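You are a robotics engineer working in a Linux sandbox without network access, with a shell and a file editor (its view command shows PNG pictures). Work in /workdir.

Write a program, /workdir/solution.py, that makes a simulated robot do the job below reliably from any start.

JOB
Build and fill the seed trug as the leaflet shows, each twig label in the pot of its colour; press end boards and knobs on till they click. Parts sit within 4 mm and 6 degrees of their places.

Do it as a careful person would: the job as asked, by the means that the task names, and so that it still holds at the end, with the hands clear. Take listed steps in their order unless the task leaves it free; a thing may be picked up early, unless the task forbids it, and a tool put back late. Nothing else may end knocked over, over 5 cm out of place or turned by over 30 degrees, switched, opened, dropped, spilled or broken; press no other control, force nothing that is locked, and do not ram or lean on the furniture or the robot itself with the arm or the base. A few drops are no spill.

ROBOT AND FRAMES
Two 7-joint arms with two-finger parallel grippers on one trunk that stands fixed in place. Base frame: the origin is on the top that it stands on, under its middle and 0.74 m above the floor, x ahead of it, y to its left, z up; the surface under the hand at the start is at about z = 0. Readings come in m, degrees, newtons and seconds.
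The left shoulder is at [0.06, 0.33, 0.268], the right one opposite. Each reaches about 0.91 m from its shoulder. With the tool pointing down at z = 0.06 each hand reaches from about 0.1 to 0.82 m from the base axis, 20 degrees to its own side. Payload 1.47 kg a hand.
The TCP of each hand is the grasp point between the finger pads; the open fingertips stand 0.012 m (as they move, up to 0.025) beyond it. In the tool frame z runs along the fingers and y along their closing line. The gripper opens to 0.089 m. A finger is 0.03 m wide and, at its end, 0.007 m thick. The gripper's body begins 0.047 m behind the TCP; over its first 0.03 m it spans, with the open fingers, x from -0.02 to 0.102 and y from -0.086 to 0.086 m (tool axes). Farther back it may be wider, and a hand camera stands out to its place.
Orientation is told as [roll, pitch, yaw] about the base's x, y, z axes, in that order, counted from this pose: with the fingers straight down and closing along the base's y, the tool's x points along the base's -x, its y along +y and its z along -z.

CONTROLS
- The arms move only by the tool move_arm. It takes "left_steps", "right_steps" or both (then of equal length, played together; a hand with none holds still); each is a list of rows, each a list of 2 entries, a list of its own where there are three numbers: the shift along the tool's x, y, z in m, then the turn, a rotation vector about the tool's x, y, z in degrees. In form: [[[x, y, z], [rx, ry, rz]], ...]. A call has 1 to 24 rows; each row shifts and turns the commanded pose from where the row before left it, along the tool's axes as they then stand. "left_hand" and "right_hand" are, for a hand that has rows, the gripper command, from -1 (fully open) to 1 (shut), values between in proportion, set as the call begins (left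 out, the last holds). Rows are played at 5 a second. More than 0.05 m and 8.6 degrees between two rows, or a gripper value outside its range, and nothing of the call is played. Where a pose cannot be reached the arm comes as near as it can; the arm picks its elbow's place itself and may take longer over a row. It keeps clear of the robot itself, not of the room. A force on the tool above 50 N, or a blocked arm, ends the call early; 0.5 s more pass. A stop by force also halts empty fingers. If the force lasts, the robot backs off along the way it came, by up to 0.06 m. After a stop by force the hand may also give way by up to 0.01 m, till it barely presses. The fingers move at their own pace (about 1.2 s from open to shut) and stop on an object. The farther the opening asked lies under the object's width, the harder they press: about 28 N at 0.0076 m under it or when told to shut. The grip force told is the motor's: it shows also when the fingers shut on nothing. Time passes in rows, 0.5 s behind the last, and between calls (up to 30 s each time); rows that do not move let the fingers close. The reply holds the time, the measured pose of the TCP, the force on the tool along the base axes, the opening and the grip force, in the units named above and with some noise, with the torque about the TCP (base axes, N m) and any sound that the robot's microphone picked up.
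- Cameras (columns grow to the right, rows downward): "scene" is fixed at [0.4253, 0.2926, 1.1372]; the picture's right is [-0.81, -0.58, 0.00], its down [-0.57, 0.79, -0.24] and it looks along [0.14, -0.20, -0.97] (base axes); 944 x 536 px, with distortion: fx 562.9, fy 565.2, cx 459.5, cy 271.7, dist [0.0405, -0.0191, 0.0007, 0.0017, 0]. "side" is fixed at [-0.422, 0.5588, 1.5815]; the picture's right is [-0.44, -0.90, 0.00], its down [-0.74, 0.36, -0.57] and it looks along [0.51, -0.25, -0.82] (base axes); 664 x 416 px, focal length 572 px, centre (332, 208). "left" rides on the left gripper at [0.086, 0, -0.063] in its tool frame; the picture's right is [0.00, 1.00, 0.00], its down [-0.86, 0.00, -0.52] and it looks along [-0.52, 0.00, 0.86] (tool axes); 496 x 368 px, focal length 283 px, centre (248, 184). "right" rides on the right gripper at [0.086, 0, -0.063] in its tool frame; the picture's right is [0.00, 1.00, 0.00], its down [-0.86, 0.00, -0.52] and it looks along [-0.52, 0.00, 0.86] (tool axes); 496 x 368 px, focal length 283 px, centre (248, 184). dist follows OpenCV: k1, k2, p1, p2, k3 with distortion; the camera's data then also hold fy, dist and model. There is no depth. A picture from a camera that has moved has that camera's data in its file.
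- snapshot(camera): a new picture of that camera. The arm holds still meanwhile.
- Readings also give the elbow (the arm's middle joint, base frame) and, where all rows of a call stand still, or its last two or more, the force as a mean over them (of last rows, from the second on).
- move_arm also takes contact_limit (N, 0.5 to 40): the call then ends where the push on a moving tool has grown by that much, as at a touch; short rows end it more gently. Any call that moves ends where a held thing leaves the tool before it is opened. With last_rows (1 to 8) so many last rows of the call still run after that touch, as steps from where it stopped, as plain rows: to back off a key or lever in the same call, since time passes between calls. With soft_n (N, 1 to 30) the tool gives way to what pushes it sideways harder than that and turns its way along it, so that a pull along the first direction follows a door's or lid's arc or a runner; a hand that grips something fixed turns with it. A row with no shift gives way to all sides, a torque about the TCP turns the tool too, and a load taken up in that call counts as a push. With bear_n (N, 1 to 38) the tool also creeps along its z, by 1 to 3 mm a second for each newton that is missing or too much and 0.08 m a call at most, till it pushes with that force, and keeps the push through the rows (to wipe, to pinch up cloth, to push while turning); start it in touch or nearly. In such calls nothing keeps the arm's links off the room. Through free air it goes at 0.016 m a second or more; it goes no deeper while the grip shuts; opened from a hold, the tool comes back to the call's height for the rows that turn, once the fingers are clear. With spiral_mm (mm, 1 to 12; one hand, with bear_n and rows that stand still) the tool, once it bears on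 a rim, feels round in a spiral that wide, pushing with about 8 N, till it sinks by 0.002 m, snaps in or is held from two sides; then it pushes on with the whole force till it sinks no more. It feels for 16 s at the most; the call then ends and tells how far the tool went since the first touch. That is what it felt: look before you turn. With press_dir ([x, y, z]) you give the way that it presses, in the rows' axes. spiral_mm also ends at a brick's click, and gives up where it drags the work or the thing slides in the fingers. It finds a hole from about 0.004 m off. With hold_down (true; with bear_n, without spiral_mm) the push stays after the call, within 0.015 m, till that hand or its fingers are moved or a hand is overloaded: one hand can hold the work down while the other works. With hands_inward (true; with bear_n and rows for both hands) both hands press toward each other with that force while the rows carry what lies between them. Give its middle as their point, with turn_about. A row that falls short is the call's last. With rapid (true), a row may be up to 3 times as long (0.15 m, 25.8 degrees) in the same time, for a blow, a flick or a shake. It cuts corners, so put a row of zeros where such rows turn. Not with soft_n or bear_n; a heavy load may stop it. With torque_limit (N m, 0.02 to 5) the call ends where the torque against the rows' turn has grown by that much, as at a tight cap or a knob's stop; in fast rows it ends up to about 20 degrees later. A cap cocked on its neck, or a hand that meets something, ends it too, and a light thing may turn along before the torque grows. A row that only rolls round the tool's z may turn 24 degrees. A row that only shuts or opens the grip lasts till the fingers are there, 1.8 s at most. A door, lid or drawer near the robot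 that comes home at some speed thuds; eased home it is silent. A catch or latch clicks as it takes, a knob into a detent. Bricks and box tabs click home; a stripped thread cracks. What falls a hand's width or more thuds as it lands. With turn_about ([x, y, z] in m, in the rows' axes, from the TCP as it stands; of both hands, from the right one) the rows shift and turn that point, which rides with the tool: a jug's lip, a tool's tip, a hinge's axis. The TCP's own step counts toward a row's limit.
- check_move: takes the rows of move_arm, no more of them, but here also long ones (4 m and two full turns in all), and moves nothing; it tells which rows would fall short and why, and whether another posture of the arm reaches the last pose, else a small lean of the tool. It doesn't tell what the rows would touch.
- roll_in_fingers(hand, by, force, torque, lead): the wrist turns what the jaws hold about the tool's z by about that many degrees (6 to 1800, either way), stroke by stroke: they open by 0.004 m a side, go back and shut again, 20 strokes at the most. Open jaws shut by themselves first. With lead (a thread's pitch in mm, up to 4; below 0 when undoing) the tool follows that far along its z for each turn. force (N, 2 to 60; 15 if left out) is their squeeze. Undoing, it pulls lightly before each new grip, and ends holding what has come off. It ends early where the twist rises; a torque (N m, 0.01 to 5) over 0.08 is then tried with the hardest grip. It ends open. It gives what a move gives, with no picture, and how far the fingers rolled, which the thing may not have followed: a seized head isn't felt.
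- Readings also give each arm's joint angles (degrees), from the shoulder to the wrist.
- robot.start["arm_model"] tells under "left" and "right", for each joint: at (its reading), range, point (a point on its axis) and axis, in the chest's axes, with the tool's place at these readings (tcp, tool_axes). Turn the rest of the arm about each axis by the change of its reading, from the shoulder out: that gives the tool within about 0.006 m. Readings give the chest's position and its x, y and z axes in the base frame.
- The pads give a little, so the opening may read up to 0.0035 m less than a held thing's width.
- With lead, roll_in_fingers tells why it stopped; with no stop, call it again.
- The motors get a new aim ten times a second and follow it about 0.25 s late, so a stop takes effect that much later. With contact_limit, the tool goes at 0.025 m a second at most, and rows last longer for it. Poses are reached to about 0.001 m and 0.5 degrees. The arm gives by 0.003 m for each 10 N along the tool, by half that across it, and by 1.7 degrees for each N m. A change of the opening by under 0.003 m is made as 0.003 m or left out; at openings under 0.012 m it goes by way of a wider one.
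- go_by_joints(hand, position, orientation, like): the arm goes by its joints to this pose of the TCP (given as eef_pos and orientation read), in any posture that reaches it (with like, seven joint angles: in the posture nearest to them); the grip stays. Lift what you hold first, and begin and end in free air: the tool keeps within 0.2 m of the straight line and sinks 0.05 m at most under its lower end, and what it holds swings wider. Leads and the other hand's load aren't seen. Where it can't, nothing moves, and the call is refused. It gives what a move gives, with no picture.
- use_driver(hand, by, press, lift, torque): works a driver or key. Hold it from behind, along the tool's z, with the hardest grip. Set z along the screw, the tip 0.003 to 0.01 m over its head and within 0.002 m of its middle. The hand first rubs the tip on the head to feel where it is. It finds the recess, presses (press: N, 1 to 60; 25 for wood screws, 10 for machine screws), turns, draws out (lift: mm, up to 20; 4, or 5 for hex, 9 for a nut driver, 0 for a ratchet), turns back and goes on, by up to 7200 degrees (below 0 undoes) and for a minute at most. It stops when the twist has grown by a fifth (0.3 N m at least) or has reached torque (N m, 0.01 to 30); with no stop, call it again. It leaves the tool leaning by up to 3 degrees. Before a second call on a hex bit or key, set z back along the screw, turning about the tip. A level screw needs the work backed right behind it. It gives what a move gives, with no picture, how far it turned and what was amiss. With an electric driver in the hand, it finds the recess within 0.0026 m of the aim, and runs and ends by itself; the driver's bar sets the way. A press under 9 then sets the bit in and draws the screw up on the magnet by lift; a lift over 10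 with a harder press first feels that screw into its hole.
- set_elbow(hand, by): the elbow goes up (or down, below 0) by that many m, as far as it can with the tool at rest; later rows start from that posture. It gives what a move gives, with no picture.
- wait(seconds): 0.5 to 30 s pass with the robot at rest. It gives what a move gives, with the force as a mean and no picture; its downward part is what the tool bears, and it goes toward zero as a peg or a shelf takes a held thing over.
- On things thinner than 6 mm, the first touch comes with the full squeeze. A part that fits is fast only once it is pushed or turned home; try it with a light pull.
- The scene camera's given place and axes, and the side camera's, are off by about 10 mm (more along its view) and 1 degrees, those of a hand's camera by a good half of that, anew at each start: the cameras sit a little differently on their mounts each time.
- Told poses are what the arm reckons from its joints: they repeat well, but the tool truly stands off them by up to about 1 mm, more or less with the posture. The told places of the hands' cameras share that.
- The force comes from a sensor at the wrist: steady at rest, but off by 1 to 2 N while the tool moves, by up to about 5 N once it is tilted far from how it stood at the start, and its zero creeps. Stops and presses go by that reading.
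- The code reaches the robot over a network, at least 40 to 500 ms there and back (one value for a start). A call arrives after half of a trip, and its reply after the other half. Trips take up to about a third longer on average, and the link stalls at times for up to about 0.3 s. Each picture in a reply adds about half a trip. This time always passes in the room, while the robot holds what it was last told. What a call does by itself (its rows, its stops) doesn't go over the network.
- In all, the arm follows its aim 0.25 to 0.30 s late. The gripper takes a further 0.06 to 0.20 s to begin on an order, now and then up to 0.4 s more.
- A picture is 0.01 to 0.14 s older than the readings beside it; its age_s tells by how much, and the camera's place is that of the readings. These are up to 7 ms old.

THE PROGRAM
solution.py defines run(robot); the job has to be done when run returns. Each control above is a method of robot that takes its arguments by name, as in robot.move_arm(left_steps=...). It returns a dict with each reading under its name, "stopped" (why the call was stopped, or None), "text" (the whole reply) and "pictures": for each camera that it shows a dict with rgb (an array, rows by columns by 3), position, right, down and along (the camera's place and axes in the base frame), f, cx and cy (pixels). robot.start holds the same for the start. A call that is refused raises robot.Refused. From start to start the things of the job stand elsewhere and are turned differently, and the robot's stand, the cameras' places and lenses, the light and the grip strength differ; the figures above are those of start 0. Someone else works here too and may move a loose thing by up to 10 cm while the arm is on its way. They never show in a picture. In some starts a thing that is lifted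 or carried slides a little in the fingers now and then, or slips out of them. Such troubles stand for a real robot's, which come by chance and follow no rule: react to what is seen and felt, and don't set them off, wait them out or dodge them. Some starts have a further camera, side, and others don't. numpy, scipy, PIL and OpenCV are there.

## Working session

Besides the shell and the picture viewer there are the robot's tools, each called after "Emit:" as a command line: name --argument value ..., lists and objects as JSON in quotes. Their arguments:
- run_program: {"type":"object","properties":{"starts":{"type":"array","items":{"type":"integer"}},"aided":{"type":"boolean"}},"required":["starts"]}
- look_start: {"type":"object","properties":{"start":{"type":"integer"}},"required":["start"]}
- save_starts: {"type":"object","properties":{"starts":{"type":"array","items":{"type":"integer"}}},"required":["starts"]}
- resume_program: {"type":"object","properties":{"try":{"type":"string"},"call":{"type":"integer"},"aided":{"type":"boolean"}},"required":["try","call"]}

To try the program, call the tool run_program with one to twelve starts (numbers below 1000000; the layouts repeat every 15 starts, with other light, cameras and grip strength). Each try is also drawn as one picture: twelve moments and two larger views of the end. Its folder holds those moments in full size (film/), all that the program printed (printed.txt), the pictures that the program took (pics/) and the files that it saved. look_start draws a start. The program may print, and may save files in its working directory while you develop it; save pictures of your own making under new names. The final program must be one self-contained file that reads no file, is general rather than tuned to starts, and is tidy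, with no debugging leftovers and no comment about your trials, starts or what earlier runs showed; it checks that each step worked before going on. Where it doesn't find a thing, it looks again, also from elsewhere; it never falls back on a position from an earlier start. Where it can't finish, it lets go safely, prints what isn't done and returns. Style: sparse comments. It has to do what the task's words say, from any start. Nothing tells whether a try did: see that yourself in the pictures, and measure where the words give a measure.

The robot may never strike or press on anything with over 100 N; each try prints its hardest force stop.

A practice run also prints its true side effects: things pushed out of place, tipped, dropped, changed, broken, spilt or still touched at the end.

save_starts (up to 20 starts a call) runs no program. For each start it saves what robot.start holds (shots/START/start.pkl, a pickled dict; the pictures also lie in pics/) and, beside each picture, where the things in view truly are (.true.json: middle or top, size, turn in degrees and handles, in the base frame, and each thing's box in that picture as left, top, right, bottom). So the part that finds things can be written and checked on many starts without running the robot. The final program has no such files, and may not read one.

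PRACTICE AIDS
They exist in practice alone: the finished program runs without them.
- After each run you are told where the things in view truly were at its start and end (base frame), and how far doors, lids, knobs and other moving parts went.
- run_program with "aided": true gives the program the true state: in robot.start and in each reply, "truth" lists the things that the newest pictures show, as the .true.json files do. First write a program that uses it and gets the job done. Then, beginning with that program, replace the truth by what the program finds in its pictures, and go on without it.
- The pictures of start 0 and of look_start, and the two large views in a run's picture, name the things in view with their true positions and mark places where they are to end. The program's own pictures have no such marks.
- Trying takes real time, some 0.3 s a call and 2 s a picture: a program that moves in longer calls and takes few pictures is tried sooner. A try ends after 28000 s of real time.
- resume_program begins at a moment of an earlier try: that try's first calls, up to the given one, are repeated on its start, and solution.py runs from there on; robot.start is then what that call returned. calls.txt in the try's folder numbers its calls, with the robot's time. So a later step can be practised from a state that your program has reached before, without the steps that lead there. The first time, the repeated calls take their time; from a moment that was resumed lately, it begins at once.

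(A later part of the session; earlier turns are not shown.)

```bash
cd /workdir && cat src/30_shapes.py
```

```text
# ---------------------------------------------------------------- the shapes of the parts

PAINTS = {"red": (1.3, -0.3), "yellow": (0.38, -1.4), "blue": (-0.35, 0.37),
          "purple": (0.62, 0.65), "white": (0.21, -0.22), "green": (-0.55, -0.75)}
SURFACES = ("none", "any", "paint", "wood", "pale", "sage", "dark", "ruddy", "soil", "print", *PAINTS)
EDGE = np.dtype([("point", float, 3), ("along", float, 3), ("faces", float, (2, 3)), ("surface", int),
                 ("sharp", bool), ("depth", float)])


def edge(a, b, faces, surface, depth, sharp=True, spacing=7.0):
    """Samples of the edge from a to b, where two faces with these normals meet."""
    a, b = np.array(a, float), np.array(b, float)
    count = int(np.ceil(np.linalg.norm(b - a) / spacing))
    samples = np.zeros(count, EDGE)
    samples["point"] = (a + (b - a) * (np.arange(count)[:, None] + 0.5) / count) * MM
    samples["along"], samples["faces"], samples["sharp"] = unit(b - a), unit(np.array(faces, float)), sharp
    samples["surface"], samples["depth"] = SURFACES.index(surface), depth * MM
    return samples


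def placed(edges, pose):
    edges = edges.copy()
    edges["point"] = apply(pose, edges["point"])
    edges["along"], edges["faces"] = edges["along"] @ pose[:3, :3].T, edges["faces"] @ pose[:3, :3].T
    return edges


def prism(outline, z0, z1, surface, depth, corners=True):
    """Edges of a prism whose outline runs anticlockwise, or clockwise round a hole."""
    points = np.c_[outline, np.zeros(len(outline))]
    ends = np.roll(points, -1, 0)
    sides = np.cross(ends - points, UP)
    edges = []
    for k, (a, b) in enumerate(zip(points, ends)):
        edges += [edge(a + z * UP, b + z * UP, (face, sides[k]), surface, depth) for z, face in ((z0, -UP), (z1, UP))]
        if corners:
            edges.append(edge(a + z0 * UP, a + z1 * UP, (sides[k - 1], sides[k]), surface, depth))
    return np.concatenate(edges)


def upright(half_outline, thickness, surface, depth):
    """Edges of a board that stands along x, from the right half of its outline."""
    outline = half_outline + [(-x, z) for x, z in reversed(half_outline)]
    return placed(prism(outline, -thickness / 2, thickness / 2, surface, depth), turn("x", 90))


def oblong(x0, x1, y0, y1):
    return [(x0, y0), (x1, y0), (x1, y1), (x0, y1)]


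def lathe(profile, surface, depth, sides=24):
    """Edges of a turned shape; the profile of (radius, height) runs with the material on its left."""
    profile = np.array([(r, 0, z) for r, z in profile], float)
    normals = unit(np.cross([0, 1, 0], np.diff(profile, axis=0)))
    facet = [turn("z", side * 180 / sides)[:3, :3] for side in (-1, 1)]
    edges = []
    for k, normal in enumerate(normals):
        if abs(normal[0]) > 0.3 and np.linalg.norm(profile[k + 1] - profile[k]) > 3:
            edges.append(edge(profile[k], profile[k + 1], [f @ normal for f in facet], surface, depth, False, 4.0))
        if k:
            edges.append(edge(profile[k] - [0, 1, 0], profile[k] + [0, 1, 0], normals[k - 1:k + 1], surface, depth,
                              normals[k - 1] @ normal < 0.5))
    return np.concatenate([placed(np.concatenate(edges), turn("z", 360 * k / sides)) for k in range(sides)])


def hole(x, y, radius, z0, z1, surface, depth, sides):
    profile = [(radius + 1, z1), (radius, z1), (radius, z0), (radius + 1, z0)]
    edges = lathe(profile, surface, depth, sides)
    return placed(edges[edges["sharp"]], shift(x * MM, y * MM))


def both(edges):
    return np.concatenate([edges, placed(edges, turn("z", 180))])


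def twice(boxes):
    return boxes.at([np.eye(4), turn("z", 180)])


class Shape:
    """What a part looks like and what room it takes; the origin lies under its middle."""

    def __init__(self, name, edges, boxes, heart, repeat=180, solid=None):
        self.name, self.boxes, self.repeat = name, boxes, repeat
        self.solid = boxes if solid is None else solid
        self.heart, self.heart_surface = np.array(heart[0]) * MM, SURFACES.index(heart[1])
        edges = np.concatenate(edges)
        beside = Boxes([shift(*p) for p in edges["point"] + 0.7 * MM * unit(edges["faces"].sum(1))],
                       np.zeros((len(edges), 3)), np.zeros(len(edges)))
        self.edges = np.random.default_rng(0).permutation(edges[beside.gaps(self.solid, MM) > 0])
        self.radius = np.hypot(*self.edges["point"][:, :2].T).max()


POT_PLACES = {"red": (-66, 35), "yellow": (0, 35), "blue": (66, 35),
              "purple": (-66, -35), "white": (0, -35), "green": (66, -35)}

FLOOR = Shape(
    "floor",
    [prism(oblong(-125, 125, -84, 84), 0, 14, "wood", 8),
     both(prism(oblong(99.7, 110.3, -30.5, 30.5)[::-1], 0, 14, "none", 2, corners=False)),
     both(prism(oblong(89.3, 97.5, -57.7, 57.7), 14, 32, "none", 3))],
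    block(-125, 125, -84, 84, 0, 14) + twice(block(89.3, 97.5, -57.7, 57.7, 14, 32)), ((0, 0, 14), "wood"))

END_BOXES = join([block(-82, 82, -5, 5, 0, 15.5), block(-65.5, 65.5, -5, 5, 15.5, 36), block(-16, 16, -5, 5, 36, 112),
                  twice(block(74.8, 82, -5, 5, 15.5, 38)), block(-30, 30, -5, 5, -13, 0),
                  twice(block(-32, 0, -5, 5, 0, 90.7).at(shift(0.0655, 0, 0.036) @ turn("y", -33.08)))])
END = Shape(
    "end board",
    [upright([(82, 0), (82, 38), (76.3, 38), (74.8, 33), (74.8, 15.5), (65.5, 15.5), (65.5, 36), (16, 112)],
             10, "sage", 4),
     prism(oblong(-30, 30, -5, 5), -13, 0, "none", 3), lathe([(4, 113), (4, 133), (3, 134.5), (0, 134.5)], "none", 2, 16)],
    END_BOXES + drum(4, 112, 134, 4), ((0, 0, 50), "sage"), solid=END_BOXES + drum(2.7, 112, 133, 4))

SLAT = Shape(
    "slat", [upright([(98, 0), (99.4, 4), (99.4, 14), (110.6, 14), (110.6, 4), (112, 0), (123, 0), (123, 34)],
                     8, "pale", 3.5)],
    join([block(-123, 123, -4, 4, 14, 34), block(-99.4, 99.4, -4, 4, 0, 14), twice(block(110.7, 123, -4, 4, 0, 14))]),
    ((0, 0, 30), "pale"))

PLATE = Shape(
    "pot plate",
    [prism(oblong(-99, 99, -65, 65), 0, 6, "wood", 5)] + [hole(x, y, 20.5, 0, 6, "wood", 4, 20)
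                                                         for x, y in POT_PLACES.values()],
    join([block(-99, 99, -14.5, 14.5, 0, 6), twice(block(-99, 99, 55.5, 65, 0, 6)),
          twice(block(86.5, 99, -65, 65, 0, 6)), twice(block(20.5, 45.5, -65, 65, 0, 6))]), ((0, 0, 6), "wood"))

HANDLE = Shape(
    "handle", [prism(oblong(-122, 122, -11, 11), 0, 12, "wood", 7), both(hole(105, 0, 4.6, 0, 12, "none", 2, 12))],
    block(-122, 122, -11, 11, 0, 12), ((0, 0, 8), "wood"))

POT = Shape(
    "pot",
    [lathe([(0, 0), (15, 0), (16.9, 9)], "any", 6), lathe([(16.9, 9), (21.6, 32)], "paint", 6),
     lathe([(21.6, 32), (23.1, 33.5), (23.3, 44.5), (22.4, 45.8), (21.2, 46.2)], "paint", 2),
     lathe([(21.2, 46.2), (20.5, 45.6), (20.45, 43)], "none", 1),
     lathe([(20, 45), (20, 46.2), (0, 46.2)], "soil", 5)],
    drum(23.3, 32, 46.5, 12) + drum(21.6, 16, 32) + drum(18.3, 0, 16), ((0, 0, 42), "soil"), 0,
    drum(21, 32, 41) + drum(16, 16, 32) + drum(13.5, 0, 16))

LABEL = Shape(
    "label",
    [lathe([(0, 0), (3.5, 0), (4.5, 2), (4.5, 42)], "dark", 3.5, 16), lathe([(4.5, 42), (4.5, 71)], "wood", 3.5, 16),
     lathe([(4.5, 71), (4.5, 86.5), (3.3, 88), (0, 88)], "paint", 3.5, 16)],
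    drum(4.5, 0, 88, 4), ((0, 0, 57), "any"), 0, drum(3, 0, 87, 4))

KNOB = Shape(
    "knob", [lathe([(0, 0), (9, 0), (9.7, 1.5), (9.7, 14.5), (8.6, 17), (6, 19), (0, 20)], "ruddy", 5)],
    drum(10, 0, 20), ((0, 0, 12), "ruddy"), 0, drum(8, 1, 16))

END_RACK = Shape("end rack", [prism(oblong(-60, 60, -48, 48), 0, 18, "dark", 6)],
                 block(-60, 60, -48, 48, 0, 18), ((0, 0, 18), "dark"))
SLAT_RACK = Shape("slat rack", [prism(oblong(-50, 50, -40, 40), 0, 12, "dark", 5)],
                  block(-50, 50, -41, 41, 0, 23), ((0, 0, 12), "dark"), solid=block(-48, 48, -40, 40, 0, 12))
HOLDER = Shape("label holder", [prism(oblong(-118, 118, -17, 17), 0, 26, "dark", 7)],
               block(-118, 118, -17, 17, 0, 26), ((0, 0, 20), "any"))

LEAFLET_FACE = shift(0, -0.09, 0.006) @ turn("x", 58)
LEAFLET = Shape(
    "leaflet", [placed(prism(oblong(-212, 212, 0, 296), -2, 0, "pale", 7), LEAFLET_FACE)],
    block(-215, 215, -6, 310, -8, 1).at(LEAFLET_FACE) + block(-195, 195, 50, 108, 0, 220), ((0, -11, 131), "print"), 360,
    block(-212, 212, 0, 296, -2, 0).at(LEAFLET_FACE))

STOCK = {END_RACK: [(END, shift(0, y, 0.018)) for y in (-0.027, 0.027)],
         SLAT_RACK: [(SLAT, shift(0, y, 0.012)) for y in (-0.026, 0.026)],
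         HOLDER: [(LABEL, shift(0.04 * k - 0.1, 0, 0.005)) for k in range(6)]}
PLATE_STAND = 0.009
RESTS = {POT: [np.eye(4), shift(z=0.0146) @ turn("y", 76), shift(z=0.0465) @ turn("y", 180)],
         KNOB: [np.eye(4), shift(z=0.0097) @ turn("y", 90), shift(z=0.02) @ turn("y", 180)],
         LABEL: [shift(z=0.0045) @ turn("y", 90)],
         END: [shift(z=0.005) @ turn("x", 90)],
         SLAT: [np.eye(4), shift(z=0.004) @ turn("x", 90), shift(z=0.034) @ turn("x", 180)],
         HANDLE: [np.eye(4), shift(z=0.011) @ turn("x", 90)],
         PLATE: [np.eye(4), shift(z=PLATE_STAND)]}
PAINTED = {shape: np.array([apply(turn("z", yaw), (r * MM, 0, z * MM)) for yaw in range(0, 360, 15)])
           for shape, r, z in ((POT, 21.8, 45), (LABEL, 1.5, 83))}


class Thing:
    """A part where it is believed to be, with the things that rest in it."""

    def __init__(self, shape, pose, carrier=None):
        self.shape, self.pose, self.carrier, self.load = shape, pose, None, []
        self.colour, self.tints, self.seen_from = "", [], np.inf
        self.rest_on(carrier)

    def __str__(self):
        return f"{self.colour} {self.shape.name}".strip()

    def rest_on(self, carrier):
        if self.carrier:
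            self.carrier.load.remove(self)
        self.carrier = carrier
        if carrier:
            carrier.load.append(self)

    def with_load(self):
        return [self] + [thing for part in self.load for thing in part.with_load()]

    def move(self, pose):
        change = pose @ inverse(self.pose)
        for thing in self.with_load():
            thing.pose = change @ thing.pose

    def edges(self):
        edges = self.shape.edges.copy()
        edges["surface"][edges["surface"] == SURFACES.index("paint")] = SURFACES.index(self.colour or "any")
        return edges

    def whole(self):
        """Its shape in its colour, together with what rests in it."""
        if not self.load or self.shape is HOLDER:
            shape = copy.copy(self.shape)
            shape.edges = self.edges()
            return shape
        parts = [(part.shape, inverse(self.pose) @ part.pose) for part in self.with_load()]
        return Shape(self.shape.name, [placed(shape.edges, pose) for shape, pose in parts],
                     join(shape.boxes.at(pose) for shape, pose in parts), ((0, 0, 25), "any"),
                     solid=join(shape.solid.at(pose) for shape, pose in parts))

    def boxes(self):
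        return self.shape.boxes.at(self.pose)

    def solid(self):
        return self.shape.solid.at(self.pose)
```

```bash
cd /workdir && cat src/40_sight.py
```

```text
# ---------------------------------------------------------------- seeing

TABLE = ((0.0, 1.1), (-0.46, 0.46))
RESTING = np.array([0.02, 0.02, 0.0002, 0.001, 0.001, 0.2])
NUDGED = np.array([0.003, 0.003, 0.0002, 0.001, 0.001, 0.03])
MOUNTING = np.array([0.008, 0.008, 0.012, 0.017, 0.017, 0.017])
POSTURE = np.array([0.0006, 0.0006, 0.0006, 0.0015, 0.0015, 0.0015])
SETTLED = np.array([0.003, 0.003, 0.003, 0.06, 0.06, 0.06])
GRIPPED = np.array([0.004, 0.0005, 0.004, 0.004, 0.06, 0.004])


def ramp(values, zero, one):
    return np.clip((values - zero) / (one - zero), 0, 1)


def blurred(image, size):
    return cv2.blur(image.astype(np.float32), (size, size))


def grid(xs, ys, step):
    x, y = np.meshgrid(np.arange(*xs, step), np.arange(*ys, step))
    return np.stack([x.ravel(), y.ravel(), np.zeros(x.size)], 1)


class Camera:
    """What is learned about a camera: how it sits on its mount, and how it shows the table's blue."""

    def __init__(self):
        self.pose = np.eye(4)
        self.table = None


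class View:
    """One picture, with the robot's body as it stood then."""

    def __init__(self, picture, camera, body):
        self.camera, self.body, self.nudge = camera, body, np.eye(4)
        self.told = shift(*picture["position"])
        axes = np.transpose([picture["right"], picture["down"], picture["along"]])
        self.told[:3, :3] = Rotation.from_matrix(axes).as_matrix()
        self.lens = np.array([[picture["f"], 0, picture["cx"] - 0.5],
                              [0, picture.get("fy", picture["f"]), picture["cy"] - 0.5], [0, 0, 1]])
        rgb = np.asarray(picture["rgb"], np.float32)
        self.size = np.array(rgb.shape[1::-1])
        if "dist" in picture:
            maps = cv2.initUndistortRectifyMap(self.lens, np.array(picture["dist"], float), None, self.lens,
                                               tuple(self.size), cv2.CV_32FC1)
            rgb = cv2.remap(rgb, *maps, cv2.INTER_CUBIC, borderMode=cv2.BORDER_REPLICATE).clip(0, 255)
        self.rgb = rgb
        logs = np.log(cv2.GaussianBlur(rgb, (0, 0), 0.8) + 2)
        if camera.table is None:
            spots = grid((0.15, 0.85), (-0.3, 0.3), 0.01)
            colours = self.read(logs, self.project(spots[self.frames(spots)]))
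            blue = colours[:, 2] - colours[:, 0]
            camera.table = np.median(colours[blue > np.percentile(blue, 80) - 0.15], 0)
        self.logs = logs - camera.table
        self.surfaces = self.sort_surfaces()

    def sort_surfaces(self):
        r, g, b = self.logs.transpose(2, 0, 1)
        red, warm, light = r - g, r - b, (r + g + b) / 3
        timber = ramp(warm, 0.55, 0.7) * ramp(red, 0.1, 0.2) * ramp(red, 1.0, 0.8)
        other = ramp(np.hypot(red, b - g), 0.12, 0.25)
        other = np.maximum(other, ramp(light, -0.7, -1.0))
        pale = ramp(warm, 0.25, 0.38) * ramp(warm, 0.78, 0.65) * ramp(light, -1.0, -0.7) * ramp(red, 0.05, 0.14)
        ink = (cv2.dilate(light, np.ones((7, 7))) - light > 0.5) & (cv2.dilate(pale, np.ones((7, 7))) > 0.5)
        printed = ramp(blurred(ink, 25), 0.03, 0.1) * ramp(blurred(other < 0.25, 25), 0.3, 0.15)
        layers = [0 * r, other, other, timber, pale,
                  ramp(g - (r + b) / 2, 0.09, 0.15) * ramp(red, 0.2, 0.1),
                  timber * ramp(light, 0.0, -0.2), ramp(red, 0.6, 0.8) * ramp(b - g, 0.25, 0.1),
                  ramp(warm, 0.15, 0.4) * ramp(light, -0.35, -0.65) * ramp(red, 0.95, 0.7) * ramp(red, -0.1, 0.1),
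                  ramp(blurred(printed, 70), 0.5, 0.7)]
        for paint in PAINTS.values():
            likeness = (red + 1j * (b - g)) / complex(*paint)
            depth = ramp(abs(likeness), 0.45, 0.65) * ramp(abs(likeness), 2.0, 1.6)
            layers.append(depth * ramp(abs(np.angle(likeness)), 0.42, 0.25))
        return np.array([(255 * layer).astype(np.uint8) for layer in layers])

    @property
    def pose(self):
        return self.told @ self.camera.pose @ self.nudge

    @property
    def eye(self):
        return self.pose[:3, 3]

    def project(self, points):
        rays = apply(inverse(self.pose), points) @ self.lens.T
        return rays[..., :2] / np.maximum(rays[..., 2:], 1e-3)

    def frames(self, points, margin=4):
        pixels = self.project(points)
        ahead = apply(inverse(self.pose), points)[..., 2] > 0.02
        return ahead & ((pixels > margin) & (pixels < self.size - 1 - margin)).all(-1)

    @staticmethod
    def read(image, pixels):
        x, y = np.rint(pixels).astype(int).T
        return image[y.clip(0, image.shape[0] - 1), x.clip(0, image.shape[1] - 1)]

    def free_of(self, boxes):
        """A mask of the pixels that these boxes do not cover."""
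        mask = np.ones(self.size[::-1], np.uint8)
        corners = boxes.corners()
        ahead = apply(inverse(self.pose), corners)[..., 2] > 0.004
        for pixels, keep in zip(self.project(corners), ahead):
            if keep.sum() > 2:
                cv2.fillConvexPoly(mask, cv2.convexHull(pixels[keep].clip(-20000, 20000).astype(np.int32)), 0)
        mask[[0, -1]] = mask[:, [0, -1]] = 0
        return mask

    def outline(self, shape, poses, mask, samples):
        """For each pose, at how many samples the shape's colour ends on its outline, and out of how many."""
        edges = shape.edges[shape.edges["surface"] > 0][:samples]
        out = unit(edges["faces"].sum(1))
        relative = (inverse(self.pose) @ poses).astype(np.float32)
        eyes = -(relative[:, None, :3, 3] @ relative[:, :3, :3])[:, 0]
        first, second = (eyes @ face.T > (face * edges["point"]).sum(1) for face in edges["faces"].transpose(1, 0, 2))
        pose, sample = np.nonzero(first != second)
        cameras = (self.lens.astype(np.float32) @ relative[:, :3])[pose]
        shown, free = [], 1
        for offset in (-edges["depth"][:, None], np.maximum(edges["depth"][:, None], 0.005)):
            points = np.c_[edges["point"] + out * offset, np.ones(len(edges))].astype(np.float32)
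            rays = np.einsum("nij,nj->in", cameras, points[sample])
            x, y = (rays[:2] / np.maximum(rays[2], 1e-4) + 0.5).clip(0, self.size[:, None] - 1).astype(int)
            shown.append(self.surfaces[edges["surface"][sample], y, x] / 255)
            free = free * mask[y, x]
        found = np.bincount(pose, free * shown[0] * (1 - 0.8 * shown[1]), len(poses))
        return found, np.bincount(pose, 0.35 + 0.65 * free, len(poses))

    def find(self, shape, rest, covered, around=None, within=0.14):
        """Where the shape shows best, resting on the table as `rest` does, and how well."""
        mask = self.free_of(self.body + covered)
        step = 0.006 if shape.name == LEAFLET.name else 0.004
        spots = grid(*TABLE, step) if around is None else grid(*np.add.outer(around[:2], (-within, within)), step)
        heart = apply(rest, shape.heart)
        hearts = spots + heart * UP
        pixels = self.project(hearts)
        shows = self.read(self.surfaces[shape.heart_surface], pixels) > 70
        spots = spots[self.frames(hearts) & shows & (self.read(mask, pixels) > 0)]
        centred = shift(-heart[0], -heart[1]) @ rest
        standing = lean_of(rest) < 1
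        turn_step = np.degrees(1.7 * step / max(shape.radius, 0 if standing else 0.045))
        yaws = np.arange(0, (shape.repeat if standing else 360) or 1, turn_step)
        turned = np.array([turn("z", yaw) @ centred for yaw in yaws])
        if shape.name == LEAFLET.name and len(spots):
            turned = turned[turned[:, :3, :3] @ LEAFLET_FACE[:3, 2] @ unit(self.eye - np.median(spots, 0)) > 0.5]

        def spread(some, scale):
            turns = CHANCE.normal(size=(len(some), 1)) * np.radians(turn_step) * scale * 0.6 * (len(yaws) > 1)
            some[:, :3, :3] = Rotation.from_rotvec(turns * UP).as_matrix() @ some[:, :3, :3]
            some[:, :2, 3] += CHANCE.normal(size=(len(some), 2)) * step * scale * 0.6
            return some

        return best_pose({self: mask}, shape, turned, spots, spread)

    def visible_edges(self, thing, others):
        """The thing's edge samples that show in this view, and which of them lie on its outline."""
        edges = placed(thing.edges(), thing.pose)
        sight = unit(self.eye - edges["point"])
        facing = np.einsum("nij,nj->ni", edges["faces"], sight) > 0
        outline = facing[:, 0] != facing[:, 1]
        keep = (outline | (facing[:, 0] & edges["sharp"])) & self.frames(edges["point"], 6)
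        keep &= (abs((sight * edges["along"]).sum(1)) < 0.95) & (edges["surface"] != SURFACES.index("soil"))
        edges, outline, sight = edges[keep], outline[keep], sight[keep]
        lifted = edges["point"] + 0.3 * MM * unit(edges["faces"].sum(1)) + MM * sight
        keep = ~(thing.solid() + others + self.body).hide(self.eye, lifted)
        return edges[keep], outline[keep]

    def tint(self, thing, others):
        """The colour of the thing's paint as (weight, red, blue), if it shows."""
        points = apply(thing.pose, PAINTED[thing.shape])
        points = points[self.frames(points)]
        points = points[~(others + self.body).hide(self.eye, points)]
        if len(points) < len(PAINTED[thing.shape]) / 3:
            return []
        r, g, b = self.read(self.logs, self.project(points)).T
        return [(len(points) / np.linalg.norm(points[0] - self.eye) ** 4, np.median(r - g), np.median(b - g))]

    def bare_table(self):
        """Spots on the table, and how far round each of them it shows bare."""
        spots = grid(*TABLE, 0.005)
        bare = (self.read(self.surfaces[SURFACES.index("any")], self.project(spots)) < 60) & self.frames(spots)
        bare = np.pad(bare.reshape(len(np.unique(spots[:, 1])), -1).astype(np.uint8), 1)
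        return spots, 0.005 * cv2.distanceTransform(cv2.medianBlur(bare, 3), cv2.DIST_L2, 5)[1:-1, 1:-1].ravel()

    def match(self, edges, outline, reach):
        """Where the picture has an edge within reach of each sample: pixels, normals and weights."""
        pixels = self.project(edges["point"])
        along = unit(self.project(edges["point"] + MM * edges["along"]) - pixels)
        normals = along[:, ::-1] * [-1, 1]
        outward = self.project(edges["point"] + MM * unit(edges["faces"].sum(1))) - pixels
        normals *= np.where((outward * normals).sum(1) < 0, -1, 1)[:, None]
        offsets = np.arange(-reach - 2, reach + 2.01, 0.5)
        line = pixels[:, None] + normals[:, None] * offsets[:, None]
        profile = np.mean([cv2.remap(self.rgb, (line + along[:, None] * k).astype(np.float32), None, cv2.INTER_CUBIC,
                                     borderMode=cv2.BORDER_REPLICATE) for k in (-1, 0, 1)], 0)
        slope = np.linalg.norm(profile[:, 4:-2] - profile[:, 2:-4], axis=2)
        strength = slope[:, 1:-1] / (25 + profile[:, 4:-4].mean(2))
        peaks = (slope[:, 1:-1] >= slope[:, 2:]) & (slope[:, 1:-1] > slope[:, :-2])
        x, y = np.rint(line).clip(0, self.size - 1).astype(int).transpose(2, 0, 1)
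        own = self.surfaces[edges["surface"][:, None], y, x] / 255
        fits = 0.15 + (own[:, :-8] - own[:, 8:]).clip(0) * outline[:, None]
        scores = np.sqrt(strength) * peaks * fits * np.exp(-(offsets[4:-4] / reach) ** 2)
        rows, best = np.arange(len(edges)), scores.argmax(1)
        a, b, c = (slope[rows, best + k] for k in range(3))
        found = offsets[4:-4][best] + (0.25 * (a - c) / (a - 2 * b + c - 1e-9)).clip(-0.5, 0.5)
        weights = ramp(strength[rows, best], 0.04, 0.25) * peaks[rows, best]
        return pixels + normals * found[:, None], normals, weights


def best_pose(masks, shape, turned, shifts, spread):
    """The pose, near one of the turned poses after one of the shifts, at which the outline shows best, and how well."""
    if not len(turned) or not len(shifts):
        return None, 0.0

    def scores(some, samples):
        parts = np.array_split(some, len(some) * samples // 100000 + 1)
        found, count = np.sum([np.hstack([view.outline(shape, part, mask, samples) for part in parts])
                               for view, mask in masks.items()], 0)
        return found / (count + 1)

    def best(some, samples, keep):
        return some[np.argsort(-scores(some, samples))[:keep]]

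    def moved(poses, by):
        poses[..., :3, 3] += by
        return poses

    total = (shape.edges["surface"] > 0).sum()
    samples = min(total, max(24, total // 12, 1500000 // len(turned) // len(shifts)))
    rough = np.array([scores(moved(np.tile(pose, (len(shifts), 1, 1)), shifts), samples) for pose in turned])
    i, j = np.unravel_index(np.argsort(-rough, None)[:4000], rough.shape)
    poses = best(moved(turned[i], shifts[j]), min(total, max(300, total // 3)), 60)
    for scale, keep in ((1.0, 20), (0.6, 8), (0.3, 1)):
        poses = best(np.concatenate([poses, spread(np.repeat(poses, 400 // len(poses), 0), scale)]), total, keep)
    return poses[0], scores(poses, total)[0]


def solids(things, but=None):
    return join([thing.solid().grown(MM) for thing in things if thing is not but])


def leverage(frame, points, pulls):
    pulls = pulls @ frame[:3, :3]
    return np.c_[pulls, np.cross(apply(inverse(frame), points), pulls)]


def fit(views, slack, things, reaches=(4, 3, 2, 1.5), cameras=(), axes=None):
    """Moves each thing in `slack`, within its slack, till the edges of it and its load lie on those in the views.

    The listed cameras are set right on their mounts as well. The slack counts along the base's axes, or in the
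    frames in `axes`. Returns the standard deviations that remain for each thing.
    """
    unknowns = [*slack, *cameras, *views]
    place = {unknown: slice(6 * k, 6 * k + 6) for k, unknown in enumerate(unknowns)}
    stiffness = np.concatenate([*slack.values(), *[MOUNTING] * len(cameras), *[POSTURE] * len(views)]) ** -2.0
    moved = np.concatenate([np.zeros(6 * len(slack)), *[untwist(camera.pose) for camera in cameras],
                            *[untwist(view.nudge) for view in views]])

    def frame_of(thing):
        return (axes or {}).get(thing, shift(*apply(thing.pose, thing.shape.heart)))

    owners = {part: thing for thing in sorted(slack, key=lambda t: -len(t.with_load())) for part in thing.with_load()}
    for reach in reaches:
        matches = []
        for part, owner in owners.items():
            others = solids(things, part)
            for view in views:
                edges, outline = view.visible_edges(part, others)
                use = outline | (reach < 5)
                if use.sum() > 2:
                    found = view.match(edges[use], outline[use], reach)
                    matches.append((view, part, owner, apply(inverse(part.pose), edges["point"][use]), *found))
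        for _ in range(4):
            normal, pull = np.diag(stiffness), -stiffness * moved
            for view, part, owner, local, pixels, normals, weights in matches:
                points = apply(part.pose, local)
                here, seen = view.project(points), apply(inverse(view.pose), points)
                misses = ((pixels - here) * normals).sum(1)
                pulls = np.c_[normals * view.lens[0, 0], -((here - view.lens[:2, 2]) * normals).sum(1)] / seen[:, 2:]
                pulls = pulls @ view.pose[:3, :3].T
                rows = {owner: leverage(frame_of(owner), points, pulls), view: -leverage(view.pose, points, pulls)}
                if view.camera in cameras:
                    rows[view.camera] = rows[view]
                weights = weights / (1 + (misses / (0.3 * reach)) ** 2) ** 2 / 0.7 ** 2
                index = np.r_[tuple(place[unknown] for unknown in rows)]
                jacobian = np.hstack(list(rows.values()))
                normal[np.ix_(index, index)] += jacobian.T * weights @ jacobian
                pull[index] += jacobian.T @ (weights * misses)
            step = np.linalg.solve(normal, pull)
            moved += step
            poses = {part: frame_of(owner) @ twist(step[place[owner]]) @ inverse(frame_of(owner)) @ part.pose
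                     for part, owner in owners.items()}
            for part, pose in poses.items():
                part.pose = pose
            for camera in cameras:
                camera.pose = camera.pose @ twist(step[place[camera]])
            for view in views:
                view.nudge = view.nudge @ twist(step[place[view]])
    deviations = np.sqrt(np.diag(np.linalg.inv(normal)))
    return {thing: deviations[place[thing]] for thing in slack}


def support(views, parts, things):
    """The share of the parts' outlines that the views bear out, and the number of samples that this rests on."""
    hits = []
    for part, view in itertools.product(parts, views):
        edges, outline = view.visible_edges(part, solids(things, part))
        edges = edges[outline & (edges["surface"] > 0)]
        if len(edges):
            near = max(1.2, 1.1 * MM * view.lens[0, 0] / apart(view.pose, part.pose))
            pixels, normals, weights = view.match(edges, np.ones(len(edges), bool), np.ceil(2 * near))
            misses = abs(((pixels - view.project(edges["point"])) * normals).sum(1))
            x, y = np.rint(pixels - 2 * normals).clip(0, view.size - 1).astype(int).T
            hits.append((misses < near) & (weights > 0.15) & (view.surfaces[edges["surface"], y, x] > 60))
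    hits = np.concatenate([[], *hits])
    return (hits.mean() if len(hits) else 0.0), len(hits)
```

```bash
cd /workdir && cat src/50_hand.py
```

```text
# ---------------------------------------------------------------- moving

STILL = [[0.0, 0.0, 0.0], [0.0, 0.0, 0.0]]
ROW_SHIFT, ROW_TURN = 0.04, 8.0
SLIDING = np.array([1, 0, 1, 0, 1, 0])
LEVERS = np.array([1.0, 1.0, 0.7, 0.8, 0.4, 0.5, 0.25])


class Barred(Trouble):
    """An arm cannot get to where it was sent."""


def eased(rows):
    """Fractions along a stretch that would take this many rows at full speed, with a soft start and end."""
    steps = np.arange(int(np.ceil(rows + 1.2)))
    speed = np.minimum(1, (np.minimum(steps, steps[::-1]) + 0.6) / 1.8)
    return np.cumsum(speed) / speed.sum()


def straight(start, goal, step):
    way = untwist(inverse(start) @ goal)
    rows = max(apart(start, goal) / step, angle_between(start, goal) / ROW_TURN * ROW_SHIFT / 2 / step)
    return [start @ twist(way * part) for part in eased(rows)]


def gaps_at(boxes, poses, obstacles, most):
    """For each pose, the gap between the boxes there and the obstacles."""
    return boxes.at(poses).gaps(obstacles, most).reshape(-1, len(boxes)).min(1)


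def room(boxes, poses, obstacles, most=0.05):
    """The same, with the table as a further obstacle."""
    return np.minimum(gaps_at(boxes, poses, obstacles, most), boxes.at(poses).bottom().reshape(-1, len(boxes)).min(1))


class Hand:
    """One arm with its gripper and camera."""

    def __init__(self, bench, name):
        self.bench, self.name, self.camera = bench, name, Camera()
        self.arm = Arm(bench.state["arm_model"][name], bench.state["chest position"])
        self.held, self.grasp, self.grip, self.held_width = None, None, None, 0.0
        self.way_out, self.failed = None, []
        side = np.sign(self.arm.shoulder[1])
        self.parked = np.array([self.arm.sign * side * 75.0, -25, 0, 111, 0, 94, 0])

    def reading(self, key):
        return np.array(self.bench.state[f"{self.name}_{key}"], float)

    @property
    def other(self):
        return next(hand for hand in self.bench.hands if hand is not self)

    @property
    def pose(self):
        pose = shift(*self.reading("eef_pos"))
        pose[:3, :3] = Rotation.from_euler("xyz", self.reading("orientation"), degrees=True).as_matrix()
        return pose @ FINGERS_DOWN

    @property
    def joints(self):
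        return self.reading("joint angles")

    @property
    def opening(self):
        return float(self.reading("grip_width"))

    def body(self, joints=None):
        pose = self.pose if joints is None else self.arm.tool(joints)
        links = self.arm.links(self.joints if joints is None else joints)
        return join([*links, self.arm.column, hand_boxes(self.opening).at(pose)])

    def body_to_stay(self):
        """Its body where it stands if it holds something, else where it would wait."""
        return self.body(None if self.held else self.parked)

    def tool_boxes(self):
        boxes = hand_boxes(self.opening)
        if self.held:
            sunk = inverse(self.pose) @ raised(self.held.pose, -0.02)
            boxes += self.held.shape.boxes.at([self.grip, sunk])
        return boxes

    def take(self, thing, grasp):
        thing.rest_on(None)
        self.held, self.grasp, self.held_width = thing, grasp, self.opening
        self.grip = inverse(self.pose) @ thing.pose @ grasp.entry @ inverse(grasp.pose)
        self.square_grip()

    def grasp_as_held(self):
        grasp = copy.copy(self.grasp)
        grasp.pose = inverse(self.grip)
        return grasp

    def square_grip(self):
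        """The flat pads leave a part only a slide along them and a turn about their closing line."""
        self.grip = twist(untwist(self.grip @ self.grasp.pose) * SLIDING) @ inverse(self.grasp.pose)
        self.held.move(self.pose @ self.grip)

    def find_slide(self, views):
        """Searches the views for how the held part has slid in the fingers."""
        steps = np.array([0.004, 0, 0.004, 0, 0.07, 0])
        pads = self.pose @ shift(z=0.012)
        turned = [pads @ turn("y", 4 * k) @ inverse(self.grasp.pose @ shift(z=0.012)) for k in range(-10, 11)]
        slides = np.array(list(itertools.product(range(-7, 8), [0], range(-2, 13)))) * steps[:3] @ pads[:3, :3].T

        def spread(some, scale):
            return pads @ twist(CHANCE.normal(size=(len(some), 6)) * steps * scale * 0.6) @ inverse(pads) @ some

        masks = {view: view.free_of(view.body) for view in views}
        self.held.move(best_pose(masks, self.held.whole(), np.array(turned), slides, spread)[0])

    def call(self, method, **arguments):
        try:
            self.bench.state = getattr(self.bench.robot, method)(**arguments)
        except self.bench.robot.Refused as refusal:
            raise Barred(f"the {self.name} arm refused a move: {refusal}") from None
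        self.bench.clicks += "snap" in self.bench.state["text"]
        for hand in self.bench.hands:
            hand.mind_load(hand is self and "left the tool" in (self.bench.state["stopped"] or ""))
        return self.bench.state["stopped"]

    def mind_load(self, gone):
        if self.held:
            self.held.move(self.pose @ self.grip)
            if gone or self.opening < self.held_width - 0.004:
                thing, self.held = self.held, None
                self.bench.lose(thing)
                raise Trouble(f"the {thing} slipped out of the {self.name} hand")

    def play(self, rows, opening=None, **options):
        if opening is not None:
            options[f"{self.name}_hand"] = float(np.clip(1 - 2 * opening / FULL_OPENING, -1, 1))
        return self.call("move_arm", **{f"{self.name}_steps": rows}, **options)

    def rows_through(self, poses):
        steps = [untwist(inverse(a) @ b) for a, b in zip([self.pose, *poses], poses)]
        return [[step[:3].tolist(), np.degrees(step[3:]).tolist()] for step in steps]

    def follow(self, poses, **options):
        """Leads the tool through the poses; returns why it stopped early, if it did."""
        for part in np.array_split(poses, -(-len(poses) // 22)):
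            stopped = self.play(self.rows_through(part) + [STILL] * 2, **options)
            if stopped:
                return stopped
        return None

    def glide(self, goal, step=0.015, **options):
        return self.follow(straight(self.pose, goal, step), **options)

    def is_at(self, goal, within=0.003):
        return apart(self.pose, goal) < within and angle_between(self.pose, goal) < within * 600

    def arrive(self, goal, within=0.002):
        """Takes up what is left of the way to the goal."""
        for _ in range(2):
            if self.is_at(goal, within) or not self.is_at(goal, 0.025) or self.glide(goal, contact_limit=4):
                break
        if not self.is_at(goal):
            raise Barred(f"the {self.name} arm fell short")

    def bear(self, force, **options):
        """Presses straight down with this force."""
        self.play([STILL] * 6, bear_n=force, press_dir=(-UP @ self.pose[:3, :3]).tolist(), **options)

    def set_opening(self, opening):
        if abs(opening - self.opening) > 0.002:
            self.play([STILL], opening)

    def arm_room(self, postures, obstacles, most=0.05):
        count = len(postures)
        gaps = [np.minimum(link.gaps(obstacles, most), link.bottom()).reshape(count, -1).min(1)
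                for link in self.arm.links(postures)[1:]]
        return np.min(gaps, 0)

    def robot_room(self, postures, tool, other):
        """The gap between this arm with its tool and the rest of the robot, at each posture."""
        own = gaps_at(tool, self.arm.tool(postures), MAST + other + self.arm.column, 0.06)
        return np.minimum(own, self.arm_room(postures, MAST + other, 0.06) + 0.01)

    def lifted(self, near):
        """Postures above this one, drawn in or out where the arm's reach asks for it, and back along the tool."""
        pose = self.arm.tool(near)[0]
        outward = unit((pose[:3, 3] - self.arm.shoulder) * [1, 1, 0])
        pulls = (0, -0.03, -0.07, -0.12, -0.2, -0.3, 0.05, 0.12)
        postures = [near]
        for height in (0.04, 0.09, 0.16, 0.24, 0.34):
            joints, fine = self.arm.solve([shift(*(outward * pull + UP * height)) @ pose for pull in pulls])
            fine &= abs(joints[:, 6] - near[6]) < 90
            postures += list(joints[fine][:1])
        joints, fine = self.arm.solve([pose @ shift(z=-back) for back in (0.08, 0.16)])
        return postures + list(joints[fine & (abs(joints[:, 6] - near[6]) < 90) & (lean_of(pose) < 165)])

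    def between(self, start, goal):
        """Postures close together on the joints' direct way."""
        poses = self.arm.tool(np.linspace(start, goal, 7))
        pace = max(apart(a, b) + angle_between(a, b) / 400 for a, b in zip(poses, poses[1:]))
        return np.linspace(start, goal, 3 + int(6 * pace / 0.02))

    def ways(self, start, goal):
        """Lists of postures to go by, from the most direct to ever wider detours."""
        ups, downs = self.lifted(start), self.lifted(goal)
        pairs = [(ups[i], downs[j]) for i, j in sorted(itertools.product(range(len(ups)), range(len(downs))), key=sum)]
        yield from pairs
        for up, down in pairs:
            yield up, *[np.r_[end[0], self.parked[1:6], end[6]] for end in (up, down)], down

    def explore(self, start, goal, clear):
        """Grows a tree of random moves from either end till the two meet; returns the way, or None."""
        def grow(tree, toward):
            path = min(tree, key=lambda path: np.linalg.norm((path[-1] - toward) * LEVERS))
            postures = self.between(path[-1], toward)
            count = np.logical_and.accumulate(clear(postures)).sum()
            if count == len(postures) or count > 3:
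                tree.append(path + [toward if count == len(postures) else postures[count * 2 // 3]])
                return tree[-1]
            return path

        trees = [[start]], [[goal]]
        for turn_of in range(500):
            own, other = trees[turn_of % 2], trees[1 - turn_of % 2]
            toward = own[CHANCE.integers(len(own))][-1] + CHANCE.normal(size=7) * CHANCE.choice([3, 8, 20]) / LEVERS
            toward[2] *= 0.2
            joints, fine = self.arm.solve(self.arm.tool(toward))
            if fine[0] and abs(joints[0] - toward).max() < 60:
                path = grow(own, joints[0])
                back = grow(other, path[-1])
                if back[-1] is path[-1]:
                    return (path + back[-2::-1])[::-1 if turn_of % 2 else 1]
        return None

    def route(self, goal, thorough):
        """Postures to go by on a free way to the goal posture, or None."""
        start = self.joints
        tool, obstacles, other = self.tool_boxes(), self.bench.obstacles(self.held), self.other.body()
        ends = self.arm.tool([start, goal])

        def gaps(postures):
            poses = self.arm.tool(postures)
            return np.array([room(tool, poses, Boxes(), 1.0), room(tool, poses, obstacles),
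                             self.arm_room(postures, obstacles), self.robot_room(postures, tool, other)])

        at_ends, verdicts = gaps(np.array([start, goal])), {}

        def clear(postures, berth=self.bench.berth):
            """The gaps asked for grow from what there is at either end."""
            poses = self.arm.tool(postures)
            away = (np.linalg.norm(poses[:, None, :3, 3] - ends[:, :3, 3], axis=2)
                    + 0.06 * np.linalg.norm(poses[:, None, :3, :3] - ends[:, :3, :3], axis=(2, 3)))
            grown = at_ends[:, None] - 0.003 + np.multiply.outer([0.3, 0.15, 0.07, 0.07], (away - 0.04).clip(0))
            return (gaps(postures) > np.minimum(grown.min(2), [[0.07], [berth], [berth], [0.025]])).all(0)

        def free(a, b, berth=self.bench.berth):
            key = (a.tobytes(), b.tobytes(), berth)
            if key not in verdicts:
                verdicts[key] = clear(self.between(a, b), berth).all()
            return verdicts[key]

        for berth, tries in ((0.045, 20), (self.bench.berth, None)):
            for way in itertools.islice(self.ways(start, goal), tries):
                legs = list(zip([start, *way], [*way, goal]))
                if all(free(*leg, berth) for leg in (legs[0], legs[-1], *legs[1:-1])):
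                    return [*way, goal]
        path = self.explore(start, goal, clear) if thorough else None
        if not path:
            return None
        way = [0]
        while way[-1] < len(path) - 1:
            here = way[-1]
            way.append(next((k for k in range(len(path) - 1, here + 1, -1) if free(path[here], path[k])), here + 1))
        return [path[k] for k in way[1:]]

    def repose(self, joints):
        """Goes to a posture by the joints, which keeps the elbow up."""
        pose = self.arm.tool(joints)[0] @ inverse(FINGERS_DOWN)
        return self.call("go_by_joints", hand=self.name, position=pose[:3, 3].tolist(), like=joints.tolist(),
                         orientation=Rotation.from_matrix(pose[:3, :3]).as_euler("xyz", degrees=True).tolist())

    def swing(self, goal):
        """Takes the joints' direct way to a posture, in stretches that are nearly straight."""
        postures = self.between(self.joints, goal)
        poses = self.arm.tool(postures)
        points = poses[:, :3, 3]
        bulge = np.linalg.norm(np.cross(points - points[0], unit(points[-1] - points[0])), axis=1).max()
        if bulge > 0.13 or points[:, 2].min() < points[[0, -1], 2].min() - 0.03:
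            self.swing(postures.mean(0))
            self.swing(goal)
        elif abs(goal - self.joints).max() > 12 or not self.is_at(poses[-1]):
            try:
                stopped = self.repose(goal)
            except Barred:
                stopped = self.follow(poses[1:])
            if stopped:
                raise Trouble(f"the {self.name} arm was stopped on its way: {stopped}")

    def go(self, joints, make_room=True, thorough=True):
        """Goes to a posture by a free way; the other arm makes room if it has to."""
        self.withdraw()
        other = self.other
        movable = make_room and not other.held and not other.is_parked()
        blocked = movable and self.robot_room(joints[None], self.tool_boxes(), other.body())[0] < 0.02
        way = None if blocked else self.route(joints, thorough and not movable)
        if way is None and movable:
            try:
                other.go(other.parked, False)
            except Barred:
                self.go(self.parked, False)
                other.go(other.parked, False)
            way = self.route(joints, thorough)
        if way is None:
            raise Barred(f"no free way for the {self.name} arm")
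        for posture in way:
            self.swing(posture)

    def travel(self, goal, thorough=True):
        joints, fine = self.arm.solve(goal)
        if not fine[0]:
            raise Barred(f"out of the {self.name} arm's reach")
        self.go(joints[0], thorough=thorough)
        self.arrive(goal)

    def dislike(self, joints):
        """A cost for postures like those that did not work out."""
        return 3.0 * sum(abs(joints - failed).max() < 20 for failed in self.failed)

    def approach(self, stand):
        """Goes to above a stand, and notes the height at which the hand is in the clear there."""
        try:
            self.travel(stand.above)
        except Barred:
            self.failed.append(stand.joints)
            raise
        self.way_out = stand.above[2, 3]

    def withdraw(self):
        """Rises straight out of the spot where the hand has worked."""
        rise = 0.0 if self.way_out is None else self.way_out - self.pose[2, 3]
        if rise > 0.003 and self.glide(raised(self.pose, rise), 0.01):
            raise Trouble(f"the {self.name} hand is caught")
        self.way_out = None

    def is_parked(self):
        return self.is_at(self.arm.tool(self.parked)[0], 0.02)

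    def park(self):
        if not self.is_parked():
            self.go(self.parked)
```

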